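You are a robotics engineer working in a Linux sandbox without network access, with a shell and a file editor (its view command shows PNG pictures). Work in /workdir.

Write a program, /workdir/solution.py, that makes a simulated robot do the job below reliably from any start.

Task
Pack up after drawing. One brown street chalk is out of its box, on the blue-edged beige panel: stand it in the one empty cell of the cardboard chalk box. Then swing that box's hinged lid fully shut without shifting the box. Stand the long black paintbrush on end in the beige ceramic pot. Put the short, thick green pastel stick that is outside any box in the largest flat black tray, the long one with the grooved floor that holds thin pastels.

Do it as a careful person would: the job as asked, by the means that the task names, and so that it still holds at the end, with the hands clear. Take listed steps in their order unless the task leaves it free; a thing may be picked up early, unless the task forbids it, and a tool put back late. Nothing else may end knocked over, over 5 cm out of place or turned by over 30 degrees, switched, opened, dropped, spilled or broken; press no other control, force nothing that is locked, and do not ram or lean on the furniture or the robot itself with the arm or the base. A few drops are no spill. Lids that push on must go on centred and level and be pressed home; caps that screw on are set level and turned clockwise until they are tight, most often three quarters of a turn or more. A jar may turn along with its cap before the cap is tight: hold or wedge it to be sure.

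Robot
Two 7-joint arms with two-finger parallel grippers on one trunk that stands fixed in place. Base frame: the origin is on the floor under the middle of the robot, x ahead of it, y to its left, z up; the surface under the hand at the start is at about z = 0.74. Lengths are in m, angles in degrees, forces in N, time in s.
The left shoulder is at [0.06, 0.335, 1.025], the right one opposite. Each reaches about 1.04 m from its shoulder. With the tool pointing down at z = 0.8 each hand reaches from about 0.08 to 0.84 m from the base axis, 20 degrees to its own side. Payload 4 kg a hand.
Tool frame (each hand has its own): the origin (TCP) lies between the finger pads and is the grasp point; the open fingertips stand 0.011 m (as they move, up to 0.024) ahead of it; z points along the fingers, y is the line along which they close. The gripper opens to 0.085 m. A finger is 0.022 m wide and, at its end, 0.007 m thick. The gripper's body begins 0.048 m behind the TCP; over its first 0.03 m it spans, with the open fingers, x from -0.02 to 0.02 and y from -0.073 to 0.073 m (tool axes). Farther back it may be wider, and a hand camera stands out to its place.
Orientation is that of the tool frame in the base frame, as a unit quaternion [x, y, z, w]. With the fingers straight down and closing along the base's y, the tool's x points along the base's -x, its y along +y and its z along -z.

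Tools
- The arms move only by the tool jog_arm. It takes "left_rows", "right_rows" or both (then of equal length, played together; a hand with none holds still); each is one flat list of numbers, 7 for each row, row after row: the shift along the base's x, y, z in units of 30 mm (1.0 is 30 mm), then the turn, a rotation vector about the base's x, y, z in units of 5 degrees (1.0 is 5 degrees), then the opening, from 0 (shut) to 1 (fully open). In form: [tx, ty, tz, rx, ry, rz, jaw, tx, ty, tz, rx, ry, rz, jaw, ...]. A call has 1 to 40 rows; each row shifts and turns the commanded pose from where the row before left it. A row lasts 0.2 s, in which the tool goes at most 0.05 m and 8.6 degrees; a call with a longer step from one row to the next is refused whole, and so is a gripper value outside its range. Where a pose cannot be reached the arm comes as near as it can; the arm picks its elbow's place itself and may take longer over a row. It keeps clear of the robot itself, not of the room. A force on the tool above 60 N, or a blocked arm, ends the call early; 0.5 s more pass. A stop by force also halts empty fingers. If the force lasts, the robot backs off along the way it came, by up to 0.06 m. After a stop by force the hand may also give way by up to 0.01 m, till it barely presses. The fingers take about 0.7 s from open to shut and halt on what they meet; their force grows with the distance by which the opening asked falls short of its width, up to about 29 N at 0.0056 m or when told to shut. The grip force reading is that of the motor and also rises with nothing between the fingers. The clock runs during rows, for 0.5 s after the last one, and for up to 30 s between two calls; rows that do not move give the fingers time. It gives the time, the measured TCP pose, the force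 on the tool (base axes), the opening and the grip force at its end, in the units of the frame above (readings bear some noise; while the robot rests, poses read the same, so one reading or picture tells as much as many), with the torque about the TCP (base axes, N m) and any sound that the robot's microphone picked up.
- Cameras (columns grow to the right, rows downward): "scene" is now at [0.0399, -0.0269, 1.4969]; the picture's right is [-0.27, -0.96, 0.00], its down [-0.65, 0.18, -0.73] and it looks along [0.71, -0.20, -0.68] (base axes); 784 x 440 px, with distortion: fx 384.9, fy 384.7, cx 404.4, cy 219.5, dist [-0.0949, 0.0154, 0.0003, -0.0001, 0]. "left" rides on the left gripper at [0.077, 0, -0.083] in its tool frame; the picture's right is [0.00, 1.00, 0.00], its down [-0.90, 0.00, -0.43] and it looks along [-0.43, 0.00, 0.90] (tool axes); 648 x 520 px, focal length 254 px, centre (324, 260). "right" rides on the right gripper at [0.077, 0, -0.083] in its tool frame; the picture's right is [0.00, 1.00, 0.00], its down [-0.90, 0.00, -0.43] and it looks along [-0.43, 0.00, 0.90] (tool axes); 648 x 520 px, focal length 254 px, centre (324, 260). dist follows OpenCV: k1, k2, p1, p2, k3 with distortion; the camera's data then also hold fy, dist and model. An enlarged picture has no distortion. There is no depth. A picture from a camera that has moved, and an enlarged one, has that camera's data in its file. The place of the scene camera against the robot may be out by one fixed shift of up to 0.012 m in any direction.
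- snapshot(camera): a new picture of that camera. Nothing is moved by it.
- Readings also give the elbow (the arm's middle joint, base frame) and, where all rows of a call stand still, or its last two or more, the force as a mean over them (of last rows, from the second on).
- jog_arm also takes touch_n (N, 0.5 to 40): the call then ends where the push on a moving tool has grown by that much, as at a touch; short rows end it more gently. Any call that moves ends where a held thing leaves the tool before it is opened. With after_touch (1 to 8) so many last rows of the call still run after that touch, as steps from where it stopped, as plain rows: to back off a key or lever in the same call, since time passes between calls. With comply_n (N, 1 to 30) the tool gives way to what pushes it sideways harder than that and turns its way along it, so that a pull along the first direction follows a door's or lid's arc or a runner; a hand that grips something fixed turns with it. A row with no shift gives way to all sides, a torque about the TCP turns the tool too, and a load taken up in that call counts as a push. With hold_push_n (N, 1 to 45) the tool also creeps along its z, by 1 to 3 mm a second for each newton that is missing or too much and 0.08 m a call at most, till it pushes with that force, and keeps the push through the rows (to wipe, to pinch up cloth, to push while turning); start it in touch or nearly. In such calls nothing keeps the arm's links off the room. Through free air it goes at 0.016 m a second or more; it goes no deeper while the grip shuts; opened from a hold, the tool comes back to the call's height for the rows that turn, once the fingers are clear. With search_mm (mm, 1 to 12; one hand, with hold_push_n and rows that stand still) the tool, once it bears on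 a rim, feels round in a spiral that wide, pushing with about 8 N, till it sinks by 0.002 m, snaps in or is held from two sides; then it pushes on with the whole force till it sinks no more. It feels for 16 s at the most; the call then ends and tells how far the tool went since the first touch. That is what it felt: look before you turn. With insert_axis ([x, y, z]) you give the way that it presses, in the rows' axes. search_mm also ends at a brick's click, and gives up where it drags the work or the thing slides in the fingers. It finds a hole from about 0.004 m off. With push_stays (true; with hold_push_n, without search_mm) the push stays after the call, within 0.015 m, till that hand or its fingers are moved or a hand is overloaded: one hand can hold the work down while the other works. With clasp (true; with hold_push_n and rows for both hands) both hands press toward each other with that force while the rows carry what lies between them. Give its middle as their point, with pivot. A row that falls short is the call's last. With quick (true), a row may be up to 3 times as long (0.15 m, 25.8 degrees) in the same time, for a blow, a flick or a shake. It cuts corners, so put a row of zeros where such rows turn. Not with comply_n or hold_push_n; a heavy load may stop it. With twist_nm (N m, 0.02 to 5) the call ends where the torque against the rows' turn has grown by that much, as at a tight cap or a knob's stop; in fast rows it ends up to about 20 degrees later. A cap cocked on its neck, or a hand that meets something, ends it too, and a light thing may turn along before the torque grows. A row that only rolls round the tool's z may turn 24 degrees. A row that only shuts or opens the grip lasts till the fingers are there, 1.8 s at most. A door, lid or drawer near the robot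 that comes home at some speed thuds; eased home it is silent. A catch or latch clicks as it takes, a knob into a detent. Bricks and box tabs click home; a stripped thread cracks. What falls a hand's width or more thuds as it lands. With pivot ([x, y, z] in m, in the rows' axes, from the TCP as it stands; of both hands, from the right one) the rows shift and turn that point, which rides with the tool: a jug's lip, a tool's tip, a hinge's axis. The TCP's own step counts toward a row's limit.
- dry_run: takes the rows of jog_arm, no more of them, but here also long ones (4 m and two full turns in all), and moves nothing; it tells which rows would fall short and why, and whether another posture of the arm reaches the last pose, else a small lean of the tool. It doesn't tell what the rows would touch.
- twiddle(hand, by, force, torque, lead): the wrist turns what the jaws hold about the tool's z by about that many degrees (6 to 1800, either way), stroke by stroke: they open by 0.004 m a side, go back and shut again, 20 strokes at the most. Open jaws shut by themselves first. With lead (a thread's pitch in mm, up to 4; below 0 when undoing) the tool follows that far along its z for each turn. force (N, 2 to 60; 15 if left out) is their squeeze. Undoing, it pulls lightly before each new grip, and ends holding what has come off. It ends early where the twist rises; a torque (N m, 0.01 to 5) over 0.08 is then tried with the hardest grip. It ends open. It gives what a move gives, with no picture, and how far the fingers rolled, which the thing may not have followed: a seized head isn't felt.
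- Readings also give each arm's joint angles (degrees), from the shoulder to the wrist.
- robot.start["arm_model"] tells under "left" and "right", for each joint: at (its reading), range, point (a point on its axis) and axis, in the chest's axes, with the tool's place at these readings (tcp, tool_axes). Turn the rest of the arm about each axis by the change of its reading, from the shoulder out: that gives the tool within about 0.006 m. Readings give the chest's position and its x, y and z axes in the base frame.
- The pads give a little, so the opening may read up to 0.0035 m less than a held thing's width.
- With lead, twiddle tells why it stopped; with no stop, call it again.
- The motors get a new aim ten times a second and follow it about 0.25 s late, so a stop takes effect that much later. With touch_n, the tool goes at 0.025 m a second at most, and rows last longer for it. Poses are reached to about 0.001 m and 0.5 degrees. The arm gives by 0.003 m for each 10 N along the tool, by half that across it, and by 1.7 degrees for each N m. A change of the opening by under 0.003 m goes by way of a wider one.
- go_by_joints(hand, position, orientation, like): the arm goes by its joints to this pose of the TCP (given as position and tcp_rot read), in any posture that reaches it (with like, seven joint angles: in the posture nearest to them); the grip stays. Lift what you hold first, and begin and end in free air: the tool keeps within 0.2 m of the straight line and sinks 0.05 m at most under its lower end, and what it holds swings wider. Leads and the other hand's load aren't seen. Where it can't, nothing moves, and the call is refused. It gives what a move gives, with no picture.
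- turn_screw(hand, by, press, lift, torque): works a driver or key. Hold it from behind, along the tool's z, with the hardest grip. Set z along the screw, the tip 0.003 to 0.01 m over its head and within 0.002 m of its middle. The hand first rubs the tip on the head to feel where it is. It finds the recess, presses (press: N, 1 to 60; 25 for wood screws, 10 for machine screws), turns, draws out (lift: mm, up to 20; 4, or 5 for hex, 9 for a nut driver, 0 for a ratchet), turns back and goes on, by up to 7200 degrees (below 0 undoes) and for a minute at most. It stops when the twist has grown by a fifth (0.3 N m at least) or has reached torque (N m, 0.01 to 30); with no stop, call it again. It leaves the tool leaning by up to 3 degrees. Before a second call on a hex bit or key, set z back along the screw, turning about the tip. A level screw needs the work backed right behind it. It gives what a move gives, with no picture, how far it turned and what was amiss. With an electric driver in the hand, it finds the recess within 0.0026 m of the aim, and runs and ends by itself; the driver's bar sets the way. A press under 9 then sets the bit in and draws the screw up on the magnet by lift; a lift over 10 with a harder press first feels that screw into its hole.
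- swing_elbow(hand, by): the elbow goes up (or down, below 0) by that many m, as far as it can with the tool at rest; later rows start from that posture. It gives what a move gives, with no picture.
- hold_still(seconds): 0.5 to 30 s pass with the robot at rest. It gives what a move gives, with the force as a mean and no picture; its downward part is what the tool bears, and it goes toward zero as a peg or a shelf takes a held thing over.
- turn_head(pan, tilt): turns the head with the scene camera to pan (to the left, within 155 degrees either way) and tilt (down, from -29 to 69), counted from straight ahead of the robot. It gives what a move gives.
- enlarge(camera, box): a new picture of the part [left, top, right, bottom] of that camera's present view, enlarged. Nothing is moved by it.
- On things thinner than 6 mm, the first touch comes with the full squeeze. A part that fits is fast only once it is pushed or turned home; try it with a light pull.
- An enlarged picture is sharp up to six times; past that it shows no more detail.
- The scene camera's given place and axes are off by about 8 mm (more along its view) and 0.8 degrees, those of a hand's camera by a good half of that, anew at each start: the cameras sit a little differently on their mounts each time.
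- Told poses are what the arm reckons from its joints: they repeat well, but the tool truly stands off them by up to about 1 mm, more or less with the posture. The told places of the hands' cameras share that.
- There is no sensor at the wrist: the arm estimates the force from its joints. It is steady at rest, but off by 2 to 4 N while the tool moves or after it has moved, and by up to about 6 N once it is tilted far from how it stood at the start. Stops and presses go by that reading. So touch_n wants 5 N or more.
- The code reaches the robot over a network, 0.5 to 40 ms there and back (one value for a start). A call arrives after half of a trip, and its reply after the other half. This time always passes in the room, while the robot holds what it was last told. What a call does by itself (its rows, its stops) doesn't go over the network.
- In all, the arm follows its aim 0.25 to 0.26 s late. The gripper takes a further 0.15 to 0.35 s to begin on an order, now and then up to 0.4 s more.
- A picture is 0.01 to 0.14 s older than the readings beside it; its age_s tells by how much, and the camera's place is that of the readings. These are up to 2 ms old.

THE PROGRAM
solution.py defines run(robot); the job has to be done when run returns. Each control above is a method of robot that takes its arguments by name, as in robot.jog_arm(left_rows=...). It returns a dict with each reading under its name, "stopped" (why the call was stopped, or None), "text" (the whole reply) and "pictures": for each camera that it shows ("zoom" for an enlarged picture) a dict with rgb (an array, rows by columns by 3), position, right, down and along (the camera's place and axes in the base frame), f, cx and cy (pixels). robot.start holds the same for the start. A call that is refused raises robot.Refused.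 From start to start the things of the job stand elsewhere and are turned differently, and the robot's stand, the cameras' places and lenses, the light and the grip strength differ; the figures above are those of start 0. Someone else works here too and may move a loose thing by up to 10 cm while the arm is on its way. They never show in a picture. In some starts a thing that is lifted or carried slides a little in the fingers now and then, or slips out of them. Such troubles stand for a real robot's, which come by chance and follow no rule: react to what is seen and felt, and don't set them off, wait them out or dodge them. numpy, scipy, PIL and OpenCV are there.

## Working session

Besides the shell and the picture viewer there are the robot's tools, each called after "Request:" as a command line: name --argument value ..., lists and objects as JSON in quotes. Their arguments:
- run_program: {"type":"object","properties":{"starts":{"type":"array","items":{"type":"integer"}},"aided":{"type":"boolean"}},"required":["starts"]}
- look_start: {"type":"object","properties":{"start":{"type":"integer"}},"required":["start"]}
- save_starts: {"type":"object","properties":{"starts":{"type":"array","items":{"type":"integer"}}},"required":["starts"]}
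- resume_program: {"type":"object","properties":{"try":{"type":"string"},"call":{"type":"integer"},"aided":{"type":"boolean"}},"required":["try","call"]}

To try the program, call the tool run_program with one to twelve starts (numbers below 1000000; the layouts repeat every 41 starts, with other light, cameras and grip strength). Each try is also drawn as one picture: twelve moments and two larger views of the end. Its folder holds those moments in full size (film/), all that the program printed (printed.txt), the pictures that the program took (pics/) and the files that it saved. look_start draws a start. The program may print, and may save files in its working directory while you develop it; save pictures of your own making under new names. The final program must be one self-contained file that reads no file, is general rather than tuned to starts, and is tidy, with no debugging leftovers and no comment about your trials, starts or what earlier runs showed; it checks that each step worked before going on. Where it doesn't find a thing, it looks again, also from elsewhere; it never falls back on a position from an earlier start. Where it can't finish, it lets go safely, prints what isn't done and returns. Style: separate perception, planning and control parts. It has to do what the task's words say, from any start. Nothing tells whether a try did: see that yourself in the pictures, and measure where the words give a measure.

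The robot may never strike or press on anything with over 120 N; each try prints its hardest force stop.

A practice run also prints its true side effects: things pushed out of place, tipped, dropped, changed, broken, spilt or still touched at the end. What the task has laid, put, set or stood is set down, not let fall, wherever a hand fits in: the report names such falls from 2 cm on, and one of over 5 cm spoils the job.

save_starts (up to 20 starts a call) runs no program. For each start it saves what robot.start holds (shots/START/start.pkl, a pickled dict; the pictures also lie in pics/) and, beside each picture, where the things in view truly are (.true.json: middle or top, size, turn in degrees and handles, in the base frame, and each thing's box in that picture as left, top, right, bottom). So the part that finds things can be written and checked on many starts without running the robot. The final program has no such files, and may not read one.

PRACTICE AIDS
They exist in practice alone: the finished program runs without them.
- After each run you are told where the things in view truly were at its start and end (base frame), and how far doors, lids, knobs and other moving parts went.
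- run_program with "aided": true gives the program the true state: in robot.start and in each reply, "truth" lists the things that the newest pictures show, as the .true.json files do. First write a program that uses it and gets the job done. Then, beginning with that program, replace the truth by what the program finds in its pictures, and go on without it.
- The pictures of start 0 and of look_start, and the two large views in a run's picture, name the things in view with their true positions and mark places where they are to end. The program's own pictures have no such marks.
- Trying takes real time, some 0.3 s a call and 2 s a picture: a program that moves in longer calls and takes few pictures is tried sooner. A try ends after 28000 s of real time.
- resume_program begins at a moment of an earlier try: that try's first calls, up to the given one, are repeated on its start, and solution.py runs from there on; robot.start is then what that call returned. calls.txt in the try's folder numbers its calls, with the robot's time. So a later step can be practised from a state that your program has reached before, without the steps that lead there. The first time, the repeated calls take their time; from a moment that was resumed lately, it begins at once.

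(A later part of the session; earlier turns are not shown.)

Request:
run_program --starts '[470,471,472,473,474,475,476,477,478,479,480,481]'

```text
start 470: the program ran to its end; ended at 337 s after 182 calls; force stops 0; side effects: none; picture: runs/080_start470/film.png
truly, at the start (base frame, m): street chalk middle [0.969, 0.212, 0.761], turned -135.0 degrees; empty cell of the chalk box top [0.641, 0.178, 0.743], turned -135.0 degrees; chalk box lid middle [0.7, 0.078, 0.875], turned to 101.0 degrees (shut 0.0, open 112.0); bristle brush middle [0.508, -0.028, 0.746], turned 30.0 degrees; pencil pot middle [0.972, -0.184, 0.788], turned 46.0 degrees; soft half stick middle [0.503, 0.091, 0.747], turned 116.0 degrees; slotted pastel tray top [0.938, -0.541, 0.752], turned -135.0 degrees; street chalk middle [0.579, 0.116, 0.778], turned -149.0 degrees; street chalk middle [0.6, 0.137, 0.778], turned -149.0 degrees; street chalk middle [0.599, 0.096, 0.778], turned -149.0 degrees; street chalk middle [0.621, 0.157, 0.778], turned -149.0 degrees; street chalk middle [0.62, 0.117, 0.778], turned -149.0 degrees; electric pencil sharpener middle [0.601, -0.297, 0.801], turned -135.0 degrees; street chalk middle [0.641, 0.137, 0.778], turned -149.0 degrees; street chalk middle [0.619, 0.076, 0.778], turned -149.0 degrees; street chalk middle [0.64, 0.097, 0.779], turned -149.0 degrees
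truly, at the end (base frame, m): street chalk middle [0.641, 0.179, 0.778], turned -72.0 degrees; chalk box lid middle [0.649, 0.129, 0.816], turned to -0.0 degrees (shut 0.0, open 112.0); bristle brush middle [1.0, -0.18, 0.854], turned 22.0 degrees; pencil pot middle [0.972, -0.183, 0.788], turned 46.0 degrees; soft half stick middle [0.821, -0.428, 0.759], turned 105.0 degrees; slotted pastel tray top [0.938, -0.541, 0.752], turned -135.0 degrees
truly, parts that move: chalk box lid turns from 0 (shut) to 112 (open) degrees: 101 at the start, -0 to 101 on the way, -0 at the end; fixative spray trigger turns from 0 (shut) to 20 (open) degrees: -0 at the start, -0 to -0 on the way, -0 at the end
stand the brush in the pot: the brush is no longer where it was seen

start 471: the program ran to its end; ended at 321 s after 165 calls; force stops 0; side effects: none; picture: runs/080_start471/film.png
truly, at the start (base frame, m): street chalk middle [1.004, 0.247, 0.761], turned -135.0 degrees; empty cell of the chalk box top [0.677, 0.213, 0.743], turned -135.0 degrees; chalk box lid middle [0.735, 0.114, 0.875], turned to 101.0 degrees (shut 0.0, open 112.0); bristle brush middle [0.714, -0.064, 0.746], turned -132.0 degrees; pencil pot middle [0.947, -0.206, 0.788], turned 148.0 degrees; soft half stick middle [0.562, -0.047, 0.747], turned 20.0 degrees; slotted pastel tray top [0.974, -0.506, 0.752], turned -135.0 degrees; street chalk middle [0.614, 0.151, 0.778], turned -149.0 degrees; street chalk middle [0.635, 0.172, 0.778], turned -149.0 degrees; street chalk middle [0.656, 0.193, 0.778], turned -149.0 degrees; street chalk middle [0.634, 0.131, 0.778], turned -149.0 degrees; street chalk middle [0.655, 0.152, 0.778], turned -149.0 degrees; street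 chalk middle [0.676, 0.173, 0.778], turned -149.0 degrees; street chalk middle [0.698, 0.234, 0.778], turned -149.0 degrees; street chalk middle [0.697, 0.193, 0.778], turned -149.0 degrees; street chalk middle [0.654, 0.111, 0.778], turned -149.0 degrees
truly, at the end (base frame, m): street chalk middle [0.676, 0.214, 0.778], turned -99.0 degrees; chalk box lid middle [0.684, 0.164, 0.816], turned to -0.0 degrees (shut 0.0, open 112.0); bristle brush middle [0.975, -0.201, 0.854], turned 10.0 degrees; pencil pot middle [0.947, -0.206, 0.788], turned 148.0 degrees; soft half stick middle [0.856, -0.392, 0.759], turned 16.0 degrees; slotted pastel tray top [0.974, -0.506, 0.752], turned -136.0 degrees
truly, parts that move: chalk box lid turns from 0 (shut) to 112 (open) degrees: 101 at the start, -0 to 101 on the way, -0 at the end; fixative spray trigger turns from 0 (shut) to 20 (open) degrees: -0 at the start, -0 to -0 on the way, -0 at the end

start 472: the program ran to its end; ended at 309 s after 162 calls; force stops 0; side effects: none; picture: runs/080_start472/film.png
truly, at the start (base frame, m): street chalk middle [0.969, 0.212, 0.761], turned -135.0 degrees; empty cell of the chalk box top [0.641, 0.178, 0.743], turned -135.0 degrees; chalk box lid middle [0.7, 0.078, 0.875], turned to 101.0 degrees (shut 0.0, open 112.0); bristle brush middle [0.491, -0.089, 0.746], turned 114.0 degrees; pencil pot middle [0.972, -0.206, 0.788], turned -8.0 degrees; soft half stick middle [0.503, 0.067, 0.747], turned -10.0 degrees; slotted pastel tray top [0.938, -0.541, 0.752], turned -135.0 degrees; electric pencil sharpener middle [0.601, -0.297, 0.801], turned -135.0 degrees; street chalk middle [0.579, 0.116, 0.778], turned -149.0 degrees; street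 chalk middle [0.6, 0.137, 0.778], turned -149.0 degrees; street chalk middle [0.621, 0.157, 0.778], turned -149.0 degrees; street chalk middle [0.599, 0.096, 0.778], turned -149.0 degrees; shavings tray middle [0.592, -0.288, 0.765], turned -135.0 degrees; street chalk middle [0.62, 0.117, 0.778], turned -149.0 degrees; street chalk middle [0.641, 0.137, 0.778], turned -149.0 degrees; street chalk middle [0.619, 0.076, 0.778], turned -149.0 degrees
truly, at the end (base frame, m): street chalk middle [0.642, 0.179, 0.778], turned -82.0 degrees; chalk box lid middle [0.649, 0.129, 0.816], turned to -0.0 degrees (shut 0.0, open 112.0); bristle brush middle [1.0, -0.201, 0.854], turned 6.0 degrees; pencil pot middle [0.972, -0.206, 0.788], turned -8.0 degrees; soft half stick middle [0.821, -0.428, 0.759], turned -14.0 degrees; slotted pastel tray top [0.938, -0.541, 0.752], turned -135.0 degrees
truly, parts that move: chalk box lid turns from 0 (shut) to 112 (open) degrees: 101 at the start, -0 to 101.1 on the way, -0 at the end; fixative spray trigger turns from 0 (shut) to 20 (open) degrees: -0 at the start, -0 to -0 on the way, -0 at the end

start 473: the program ran to its end; ended at 317 s after 160 calls; force stops 0; side effects: none; picture: runs/080_start473/film.png
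truly, at the start (base frame, m): street chalk middle [0.969, 0.212, 0.761], turned -135.0 degrees; empty cell of the chalk box top [0.641, 0.178, 0.743], turned -135.0 degrees; chalk box lid middle [0.7, 0.078, 0.875], turned to 101.0 degrees (shut 0.0, open 112.0); bristle brush middle [0.679, -0.099, 0.746], turned -132.0 degrees; pencil pot middle [0.974, -0.247, 0.788], turned -80.0 degrees; soft half stick middle [0.479, 0.07, 0.747], turned -179.0 degrees; slotted pastel tray top [0.938, -0.541, 0.752], turned -135.0 degrees; street chalk middle [0.579, 0.116, 0.778], turned -149.0 degrees; street chalk middle [0.6, 0.137, 0.778], turned -149.0 degrees; street chalk middle [0.599, 0.096, 0.778], turned -149.0 degrees; electric pencil sharpener middle [0.601, -0.297, 0.801], turned -135.0 degrees; street chalk middle [0.621, 0.157, 0.778], turned -149.0 degrees; street chalk middle [0.62, 0.117, 0.778], turned -149.0 degrees; street chalk middle [0.619, 0.076, 0.778], turned -149.0 degrees; street chalk middle [0.641, 0.137, 0.778], turned -149.0 degrees; street chalk middle [0.64, 0.097, 0.779], turned -149.0 degrees
truly, at the end (base frame, m): street chalk middle [0.641, 0.179, 0.778], turned -82.0 degrees; chalk box lid middle [0.649, 0.129, 0.816], turned to -0.0 degrees (shut 0.0, open 112.0); bristle brush middle [1.003, -0.246, 0.854], turned 5.0 degrees; pencil pot middle [0.975, -0.247, 0.788], turned -79.0 degrees; soft half stick middle [0.823, -0.431, 0.759], turned -180.0 degrees; slotted pastel tray top [0.938, -0.541, 0.752], turned -135.0 degrees
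truly, parts that move: chalk box lid turns from 0 (shut) to 112 (open) degrees: 101 at the start, -0 to 101 on the way, -0 at the end; fixative spray trigger turns from 0 (shut) to 20 (open) degrees: -0 at the start, -0 to -0 on the way, -0 at the end

start 474: the program ran to its end; ended at 405 s after 211 calls; force stops 0; side effects: none; picture: runs/080_start474/film.png
truly, at the start (base frame, m): street chalk middle [0.969, 0.142, 0.761], turned -135.0 degrees; empty cell of the chalk box top [0.641, 0.107, 0.743], turned -135.0 degrees; chalk box lid middle [0.7, 0.008, 0.875], turned to 101.0 degrees (shut 0.0, open 112.0); bristle brush middle [0.679, -0.17, 0.746], turned -132.0 degrees; pencil pot middle [0.972, -0.331, 0.788], turned -64.0 degrees; soft half stick middle [0.416, -0.124, 0.747], turned 98.0 degrees; slotted pastel tray top [0.938, -0.611, 0.752], turned -135.0 degrees; street chalk middle [0.579, 0.045, 0.778], turned -149.0 degrees; street chalk middle [0.6, 0.066, 0.778], turned -149.0 degrees; street chalk middle [0.621, 0.087, 0.778], turned -149.0 degrees; street chalk middle [0.599, 0.025, 0.778], turned -149.0 degrees; street chalk middle [0.62, 0.046, 0.778], turned -149.0 degrees; street chalk middle [0.641, 0.067, 0.778], turned -149.0 degrees; street chalk middle [0.662, 0.128, 0.778], turned -149.0 degrees; street chalk middle [0.619, 0.005, 0.778], turned -149.0 degrees; street chalk middle [0.661, 0.087, 0.778], turned -149.0 degrees
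truly, at the end (base frame, m): street chalk middle [0.64, 0.107, 0.778], turned -83.0 degrees; empty cell of the chalk box top [0.642, 0.107, 0.743], turned -135.0 degrees; chalk box lid middle [0.649, 0.058, 0.816], turned to -0.0 degrees (shut 0.0, open 112.0); bristle brush middle [1.0, -0.328, 0.854], turned 8.0 degrees; pencil pot middle [0.972, -0.331, 0.788], turned -64.0 degrees; soft half stick middle [0.824, -0.499, 0.759], turned 16.0 degrees; slotted pastel tray top [0.938, -0.611, 0.752], turned -135.0 degrees
truly, parts that move: chalk box lid turns from 0 (shut) to 112 (open) degrees: 101 at the start, -0 to 101 on the way, -0 at the end; fixative spray trigger turns from 0 (shut) to 20 (open) degrees: -0 at the start, -0 to -0 on the way, -0 at the end
stand the brush in the pot: the brush is no longer where it was seen

start 475: the program ran to its end; ended at 312 s after 165 calls; force stops 0; side effects: none; picture: runs/080_start475/film.png
truly, at the start (base frame, m): street chalk middle [0.969, 0.212, 0.761], turned -135.0 degrees; empty cell of the chalk box top [0.641, 0.178, 0.743], turned -135.0 degrees; chalk box lid middle [0.7, 0.078, 0.875], turned to 101.0 degrees (shut 0.0, open 112.0); bristle brush middle [0.543, -0.098, 0.746], turned 136.0 degrees; pencil pot middle [0.964, -0.131, 0.788], turned -40.0 degrees; soft half stick middle [0.508, 0.117, 0.747], turned 28.0 degrees; slotted pastel tray top [0.938, -0.541, 0.752], turned -135.0 degrees; street chalk middle [0.579, 0.116, 0.778], turned -149.0 degrees; street chalk middle [0.6, 0.136, 0.778], turned -149.0 degrees; street chalk middle [0.599, 0.096, 0.778], turned -149.0 degrees; street chalk middle [0.621, 0.157, 0.778], turned -149.0 degrees; street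 chalk middle [0.62, 0.116, 0.778], turned -149.0 degrees; electric pencil sharpener middle [0.601, -0.297, 0.801], turned -135.0 degrees; street chalk middle [0.619, 0.076, 0.778], turned -149.0 degrees; street chalk middle [0.641, 0.137, 0.778], turned -149.0 degrees; street chalk middle [0.64, 0.097, 0.779], turned -149.0 degrees
truly, at the end (base frame, m): street chalk middle [0.641, 0.178, 0.778], turned -88.0 degrees; chalk box lid middle [0.649, 0.129, 0.816], turned to -0.0 degrees (shut 0.0, open 112.0); bristle brush middle [0.992, -0.125, 0.854], turned 12.0 degrees; pencil pot middle [0.964, -0.131, 0.788], turned -40.0 degrees; soft half stick middle [0.819, -0.428, 0.759], turned 30.0 degrees; slotted pastel tray top [0.938, -0.541, 0.752], turned -135.0 degrees
truly, parts that move: chalk box lid turns from 0 (shut) to 112 (open) degrees: 101 at the start, -0 to 101 on the way, -0 at the end; fixative spray trigger turns from 0 (shut) to 20 (open) degrees: -0 at the start, -0 to -0 on the way, -0 at the end

start 476: the program ran to its end; ended at 332 s after 174 calls; force stops 0; side effects: none; picture: runs/080_start476/film.png
truly, at the start (base frame, m): street chalk middle [0.969, 0.212, 0.761], turned -135.0 degrees; empty cell of the chalk box top [0.641, 0.178, 0.743], turned -135.0 degrees; chalk box lid middle [0.7, 0.078, 0.875], turned to 101.0 degrees (shut 0.0, open 112.0); bristle brush middle [0.679, -0.099, 0.746], turned -132.0 degrees; pencil pot middle [0.949, -0.184, 0.788], turned 41.0 degrees; soft half stick middle [0.59, -0.005, 0.747], turned -100.0 degrees; street chalk middle [0.6, 0.136, 0.778], turned -149.0 degrees; street chalk middle [0.579, 0.116, 0.778], turned -149.0 degrees; street chalk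 middle [0.621, 0.157, 0.778], turned -149.0 degrees; street chalk middle [0.662, 0.199, 0.778], turned -149.0 degrees; street chalk middle [0.62, 0.116, 0.778], turned -149.0 degrees; street chalk middle [0.599, 0.096, 0.778], turned -149.0 degrees; street chalk middle [0.641, 0.137, 0.778], turned -149.0 degrees; street chalk middle [0.661, 0.158, 0.778], turned -149.0 degrees; street chalk middle [0.682, 0.179, 0.778], turned -149.0 degrees; street chalk middle [0.64, 0.097, 0.779], turned -149.0 degrees
truly, at the end (base frame, m): street chalk middle [0.642, 0.177, 0.778], turned -85.0 degrees; chalk box lid middle [0.649, 0.129, 0.816], turned to -0.0 degrees (shut 0.0, open 112.0); bristle brush middle [0.978, -0.178, 0.854], turned 11.0 degrees; pencil pot middle [0.95, -0.183, 0.788], turned 39.0 degrees; soft half stick middle [0.825, -0.429, 0.759], turned -135.0 degrees; slotted pastel tray top [0.938, -0.541, 0.752], turned -136.0 degrees
truly, parts that move: chalk box lid turns from 0 (shut) to 112 (open) degrees: 101 at the start, -0 to 101 on the way, -0 at the end; fixative spray trigger turns from 0 (shut) to 20 (open) degrees: -0 at the start, -0 to -0 on the way, -0 at the end

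start 477: the program ran to its end; ended at 311 s after 165 calls; force stops 0; side effects: none; picture: runs/080_start477/film.png
truly, at the start (base frame, m): street chalk middle [0.969, 0.142, 0.761], turned -135.0 degrees; empty cell of the chalk box top [0.641, 0.107, 0.743], turned -135.0 degrees; chalk box lid middle [0.7, 0.008, 0.875], turned to 101.0 degrees (shut 0.0, open 112.0); bristle brush middle [0.679, -0.17, 0.746], turned -132.0 degrees; pencil pot middle [0.972, -0.368, 0.788], turned 18.0 degrees; soft half stick middle [0.436, -0.13, 0.747], turned 80.0 degrees; slotted pastel tray top [0.938, -0.611, 0.752], turned -135.0 degrees; electric pencil sharpener middle [0.601, -0.368, 0.801], turned -135.0 degrees; street chalk middle [0.579, 0.045, 0.778], turned -149.0 degrees; street chalk middle [0.6, 0.066, 0.778], turned -149.0 degrees; street chalk middle [0.621, 0.087, 0.778], turned -149.0 degrees; street chalk middle [0.599, 0.025, 0.778], turned -149.0 degrees; street chalk middle [0.62, 0.046, 0.778], turned -149.0 degrees; street chalk middle [0.641, 0.067, 0.778], turned -149.0 degrees; street chalk middle [0.619, 0.005, 0.778], turned -149.0 degrees; street chalk middle [0.64, 0.026, 0.779], turned -149.0 degrees
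truly, at the end (base frame, m): street chalk middle [0.641, 0.107, 0.778], turned -84.0 degrees; empty cell of the chalk box top [0.641, 0.107, 0.743], turned -135.0 degrees; chalk box lid middle [0.649, 0.058, 0.816], turned to -0.0 degrees (shut 0.0, open 112.0); bristle brush middle [1.001, -0.369, 0.854], turned -3.0 degrees; pencil pot middle [0.972, -0.368, 0.788], turned 18.0 degrees; soft half stick middle [0.821, -0.499, 0.759], turned 15.0 degrees; slotted pastel tray top [0.938, -0.611, 0.752], turned -135.0 degrees
truly, parts that move: chalk box lid turns from 0 (shut) to 112 (open) degrees: 101 at the start, -0 to 101 on the way, -0 at the end; fixative spray trigger turns from 0 (shut) to 20 (open) degrees: -0 at the start, -0 to -0 on the way, -0 at the end

start 478: the program ran to its end; ended at 329 s after 176 calls; force stops 0; side effects: none; picture: runs/080_start478/film.png
truly, at the start (base frame, m): street chalk middle [0.969, 0.212, 0.761], turned -135.0 degrees; empty cell of the chalk box top [0.641, 0.178, 0.743], turned -135.0 degrees; chalk box lid middle [0.7, 0.078, 0.875], turned to 101.0 degrees (shut 0.0, open 112.0); bristle brush middle [0.679, -0.099, 0.746], turned -132.0 degrees; pencil pot middle [0.973, -0.175, 0.788], turned -62.0 degrees; soft half stick middle [0.559, 0.033, 0.747], turned -3.0 degrees; slotted pastel tray top [0.938, -0.541, 0.752], turned -135.0 degrees; electric pencil sharpener middle [0.601, -0.297, 0.801], turned -135.0 degrees; street chalk middle [0.579, 0.116, 0.778], turned -149.0 degrees; street chalk middle [0.6, 0.137, 0.778], turned -149.0 degrees; street chalk middle [0.599, 0.096, 0.778], turned -149.0 degrees; shavings tray middle [0.592, -0.288, 0.765], turned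 -135.0 degrees; street chalk middle [0.621, 0.157, 0.778], turned -149.0 degrees; street chalk middle [0.62, 0.117, 0.778], turned -149.0 degrees; street chalk middle [0.619, 0.076, 0.778], turned -149.0 degrees; street chalk middle [0.641, 0.137, 0.778], turned -149.0 degrees
truly, at the end (base frame, m): street chalk middle [0.639, 0.18, 0.778], turned -85.0 degrees; chalk box lid middle [0.648, 0.13, 0.816], turned to -0.0 degrees (shut 0.0, open 112.0); bristle brush middle [1.001, -0.171, 0.854], turned 8.0 degrees; pencil pot middle [0.973, -0.175, 0.788], turned -62.0 degrees; soft half stick middle [0.822, -0.428, 0.759], turned 0.0 degrees; slotted pastel tray top [0.938, -0.541, 0.752], turned -135.0 degrees
truly, parts that move: chalk box lid turns from 0 (shut) to 112 (open) degrees: 101 at the start, -0 to 101.2 on the way, -0 at the end; fixative spray trigger turns from 0 (shut) to 20 (open) degrees: -0 at the start, -0 to -0 on the way, -0 at the end

start 479: the program ran to its end; ended at 316 s after 162 calls; force stops 0; side effects: none; picture: runs/080_start479/film.png
truly, at the start (base frame, m): street chalk middle [1.004, 0.177, 0.761], turned -135.0 degrees; empty cell of the chalk box top [0.677, 0.143, 0.743], turned -135.0 degrees; chalk box lid middle [0.735, 0.043, 0.875], turned to 101.0 degrees (shut 0.0, open 112.0); bristle brush middle [0.689, -0.153, 0.746], turned -136.0 degrees; pencil pot middle [0.952, -0.266, 0.788], turned -105.0 degrees; soft half stick middle [0.612, -0.138, 0.747], turned 134.0 degrees
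truly, at the end (base frame, m): street chalk middle [0.676, 0.143, 0.778], turned -72.0 degrees; empty cell of the chalk box top [0.677, 0.143, 0.743], turned -135.0 degrees; chalk box lid middle [0.684, 0.093, 0.816], turned to -0.0 degrees (shut 0.0, open 112.0); bristle brush middle [0.98, -0.263, 0.854], turned 0.0 degrees; pencil pot middle [0.952, -0.266, 0.788], turned -105.0 degrees; soft half stick middle [0.858, -0.464, 0.759], turned 165.0 degrees; slotted pastel tray top [0.974, -0.576, 0.752], turned -135.0 degrees
truly, parts that move: chalk box lid turns from 0 (shut) to 112 (open) degrees: 101 at the start, -0 to 101 on the way, -0 at the end; fixative spray trigger turns from 0 (shut) to 20 (open) degrees: -0 at the start, -0 to -0 on the way, -0 at the end

start 480: the program ran to its end; ended at 391 s after 206 calls; force stops 0; side effects: none; picture: runs/080_start480/film.png
truly, at the start (base frame, m): street chalk middle [0.969, 0.212, 0.761], turned -135.0 degrees; empty cell of the chalk box top [0.641, 0.178, 0.743], turned -135.0 degrees; chalk box lid middle [0.7, 0.078, 0.875], turned to 101.0 degrees (shut 0.0, open 112.0); bristle brush middle [0.679, -0.099, 0.746], turned -132.0 degrees; pencil pot middle [0.962, -0.237, 0.788], turned 138.0 degrees; soft half stick middle [0.527, 0.076, 0.747], turned 96.0 degrees; street chalk middle [0.6, 0.137, 0.778], turned -149.0 degrees; street chalk middle [0.579, 0.116, 0.778], turned -149.0 degrees; street chalk middle [0.621, 0.157, 0.778], turned -149.0 degrees; street chalk middle [0.662, 0.199, 0.778], turned -149.0 degrees; street chalk middle [0.62, 0.117, 0.778], turned -149.0 degrees; street chalk middle [0.599, 0.096, 0.778], turned -149.0 degrees; street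 chalk middle [0.641, 0.137, 0.778], turned -149.0 degrees; street chalk middle [0.661, 0.158, 0.778], turned -149.0 degrees; street chalk middle [0.682, 0.179, 0.778], turned -149.0 degrees; street chalk middle [0.64, 0.097, 0.779], turned -149.0 degrees
truly, at the end (base frame, m): street chalk middle [0.641, 0.179, 0.778], turned -70.0 degrees; chalk box lid middle [0.649, 0.129, 0.816], turned to -0.0 degrees (shut 0.0, open 112.0); bristle brush middle [0.99, -0.234, 0.854], turned 7.0 degrees; pencil pot middle [0.962, -0.237, 0.788], turned 138.0 degrees; soft half stick middle [0.821, -0.428, 0.759], turned 102.0 degrees; slotted pastel tray top [0.938, -0.541, 0.752], turned -135.0 degrees
truly, parts that move: chalk box lid turns from 0 (shut) to 112 (open) degrees: 101 at the start, -0 to 101 on the way, -0 at the end; fixative spray trigger turns from 0 (shut) to 20 (open) degrees: -0 at the start, -0 to -0 on the way, -0 at the end
stand the brush in the pot: the brush is no longer where it was seen

start 481: the program ran to its end; ended at 317 s after 165 calls; force stops 0; side effects: none; picture: runs/080_start481/film.png
truly, at the start (base frame, m): street chalk middle [0.969, 0.212, 0.761], turned -135.0 degrees; empty cell of the chalk box top [0.641, 0.178, 0.743], turned -135.0 degrees; chalk box lid middle [0.7, 0.078, 0.875], turned to 101.0 degrees (shut 0.0, open 112.0); bristle brush middle [0.679, -0.099, 0.746], turned -132.0 degrees; pencil pot middle [0.937, -0.26, 0.788], turned 155.0 degrees; soft half stick middle [0.489, 0.088, 0.747], turned 8.0 degrees; slotted pastel tray top [0.938, -0.541, 0.752], turned -135.0 degrees; street chalk middle [0.579, 0.116, 0.778], turned -149.0 degrees; street chalk middle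 [0.6, 0.136, 0.778], turned -149.0 degrees; street chalk middle [0.599, 0.096, 0.778], turned -149.0 degrees; street chalk middle [0.621, 0.157, 0.778], turned -149.0 degrees; street chalk middle [0.62, 0.116, 0.778], turned -149.0 degrees; street chalk middle [0.641, 0.137, 0.778], turned -149.0 degrees; street chalk middle [0.619, 0.076, 0.778], turned -149.0 degrees; street chalk middle [0.64, 0.097, 0.779], turned -149.0 degrees; street chalk middle [0.662, 0.199, 0.778], turned -149.0 degrees
truly, at the end (base frame, m): street chalk middle [0.641, 0.178, 0.778], turned -84.0 degrees; chalk box lid middle [0.649, 0.129, 0.816], turned to -0.0 degrees (shut 0.0, open 112.0); bristle brush middle [0.966, -0.258, 0.854], turned 3.0 degrees; pencil pot middle [0.937, -0.26, 0.788], turned 155.0 degrees; soft half stick middle [0.821, -0.429, 0.759], turned 16.0 degrees; slotted pastel tray top [0.938, -0.541, 0.752], turned -136.0 degrees
truly, parts that move: chalk box lid turns from 0 (shut) to 112 (open) degrees: 101 at the start, -0 to 101 on the way, -0 at the end; fixative spray trigger turns from 0 (shut) to 20 (open) degrees: -0 at the start, -0 to -0 on the way, -0 at the end
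```

View /workdir/runs/080_start481/film.png

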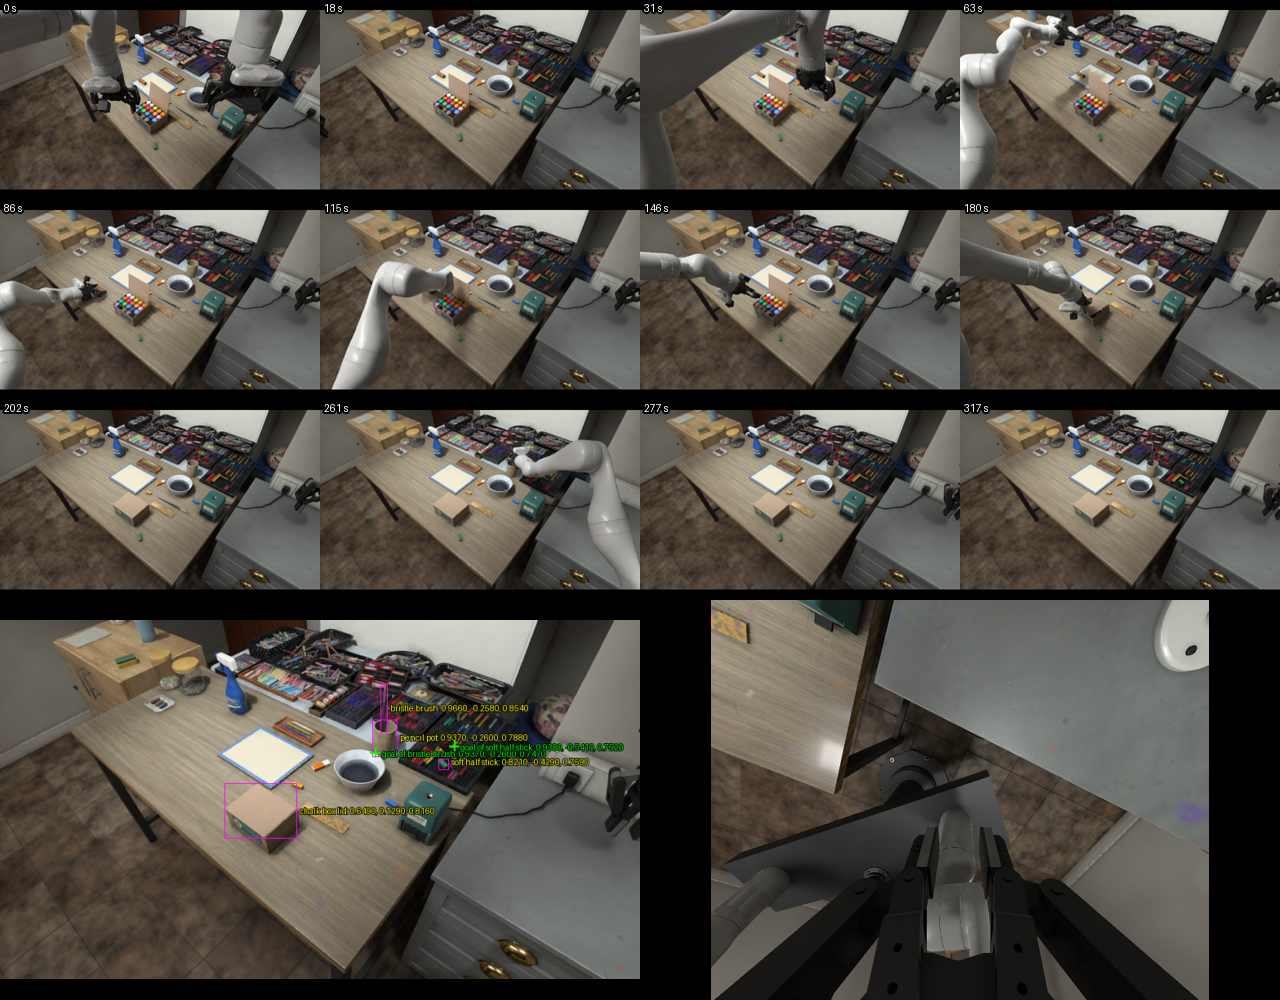

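```bash
cd /workdir; cmp solution.py runs/080_start481/solution.py && echo "same as tested"; awk 'length>120' solution.py | wc -l; grep -n -i -E "spy|pickle|truth|open\(|imwrite|\.save\(|start [0-9]|trial|debug|todo" solution.py | head; grep -n "print(" solution.py; python3 -m pyflakes solution.py 2>/dev/null | head; sed -n 1,22p solution.py; cat runs/080_start47*/printed.txt runs/080_start48*/printed.txt
```

```text
same as tested
0
2426:            print(f"{name}: {trouble}")
2436:        print(f"Not done: {name}")
2444:            print("Not done: shut the lid")
"""Pack up after drawing: chalk into its box, lid shut, brush into the pot, green pastel into the tray.

The parts of this file, in order: measures, geometry, perception (pictures to places), planning
(places to arm paths), control (paths to robot calls) and the task's steps.
Lengths are in metres and angles in degrees; places are in the robot's base frame.
"""
import itertools
from dataclasses import dataclass, replace
from functools import partial

import cv2
import numpy as np
from scipy import ndimage
from scipy.spatial.transform import Rotation


# ======================================================================================
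# Measures of the things and of the hand
# ======================================================================================

DESK_Z = 0.74
PANEL_Z = 0.749
stand the brush in the pot: the brush is no longer where it was seen
stand the brush in the pot: the brush is no longer where it was seen
stand the brush in the pot: the brush is no longer where it was seen
```

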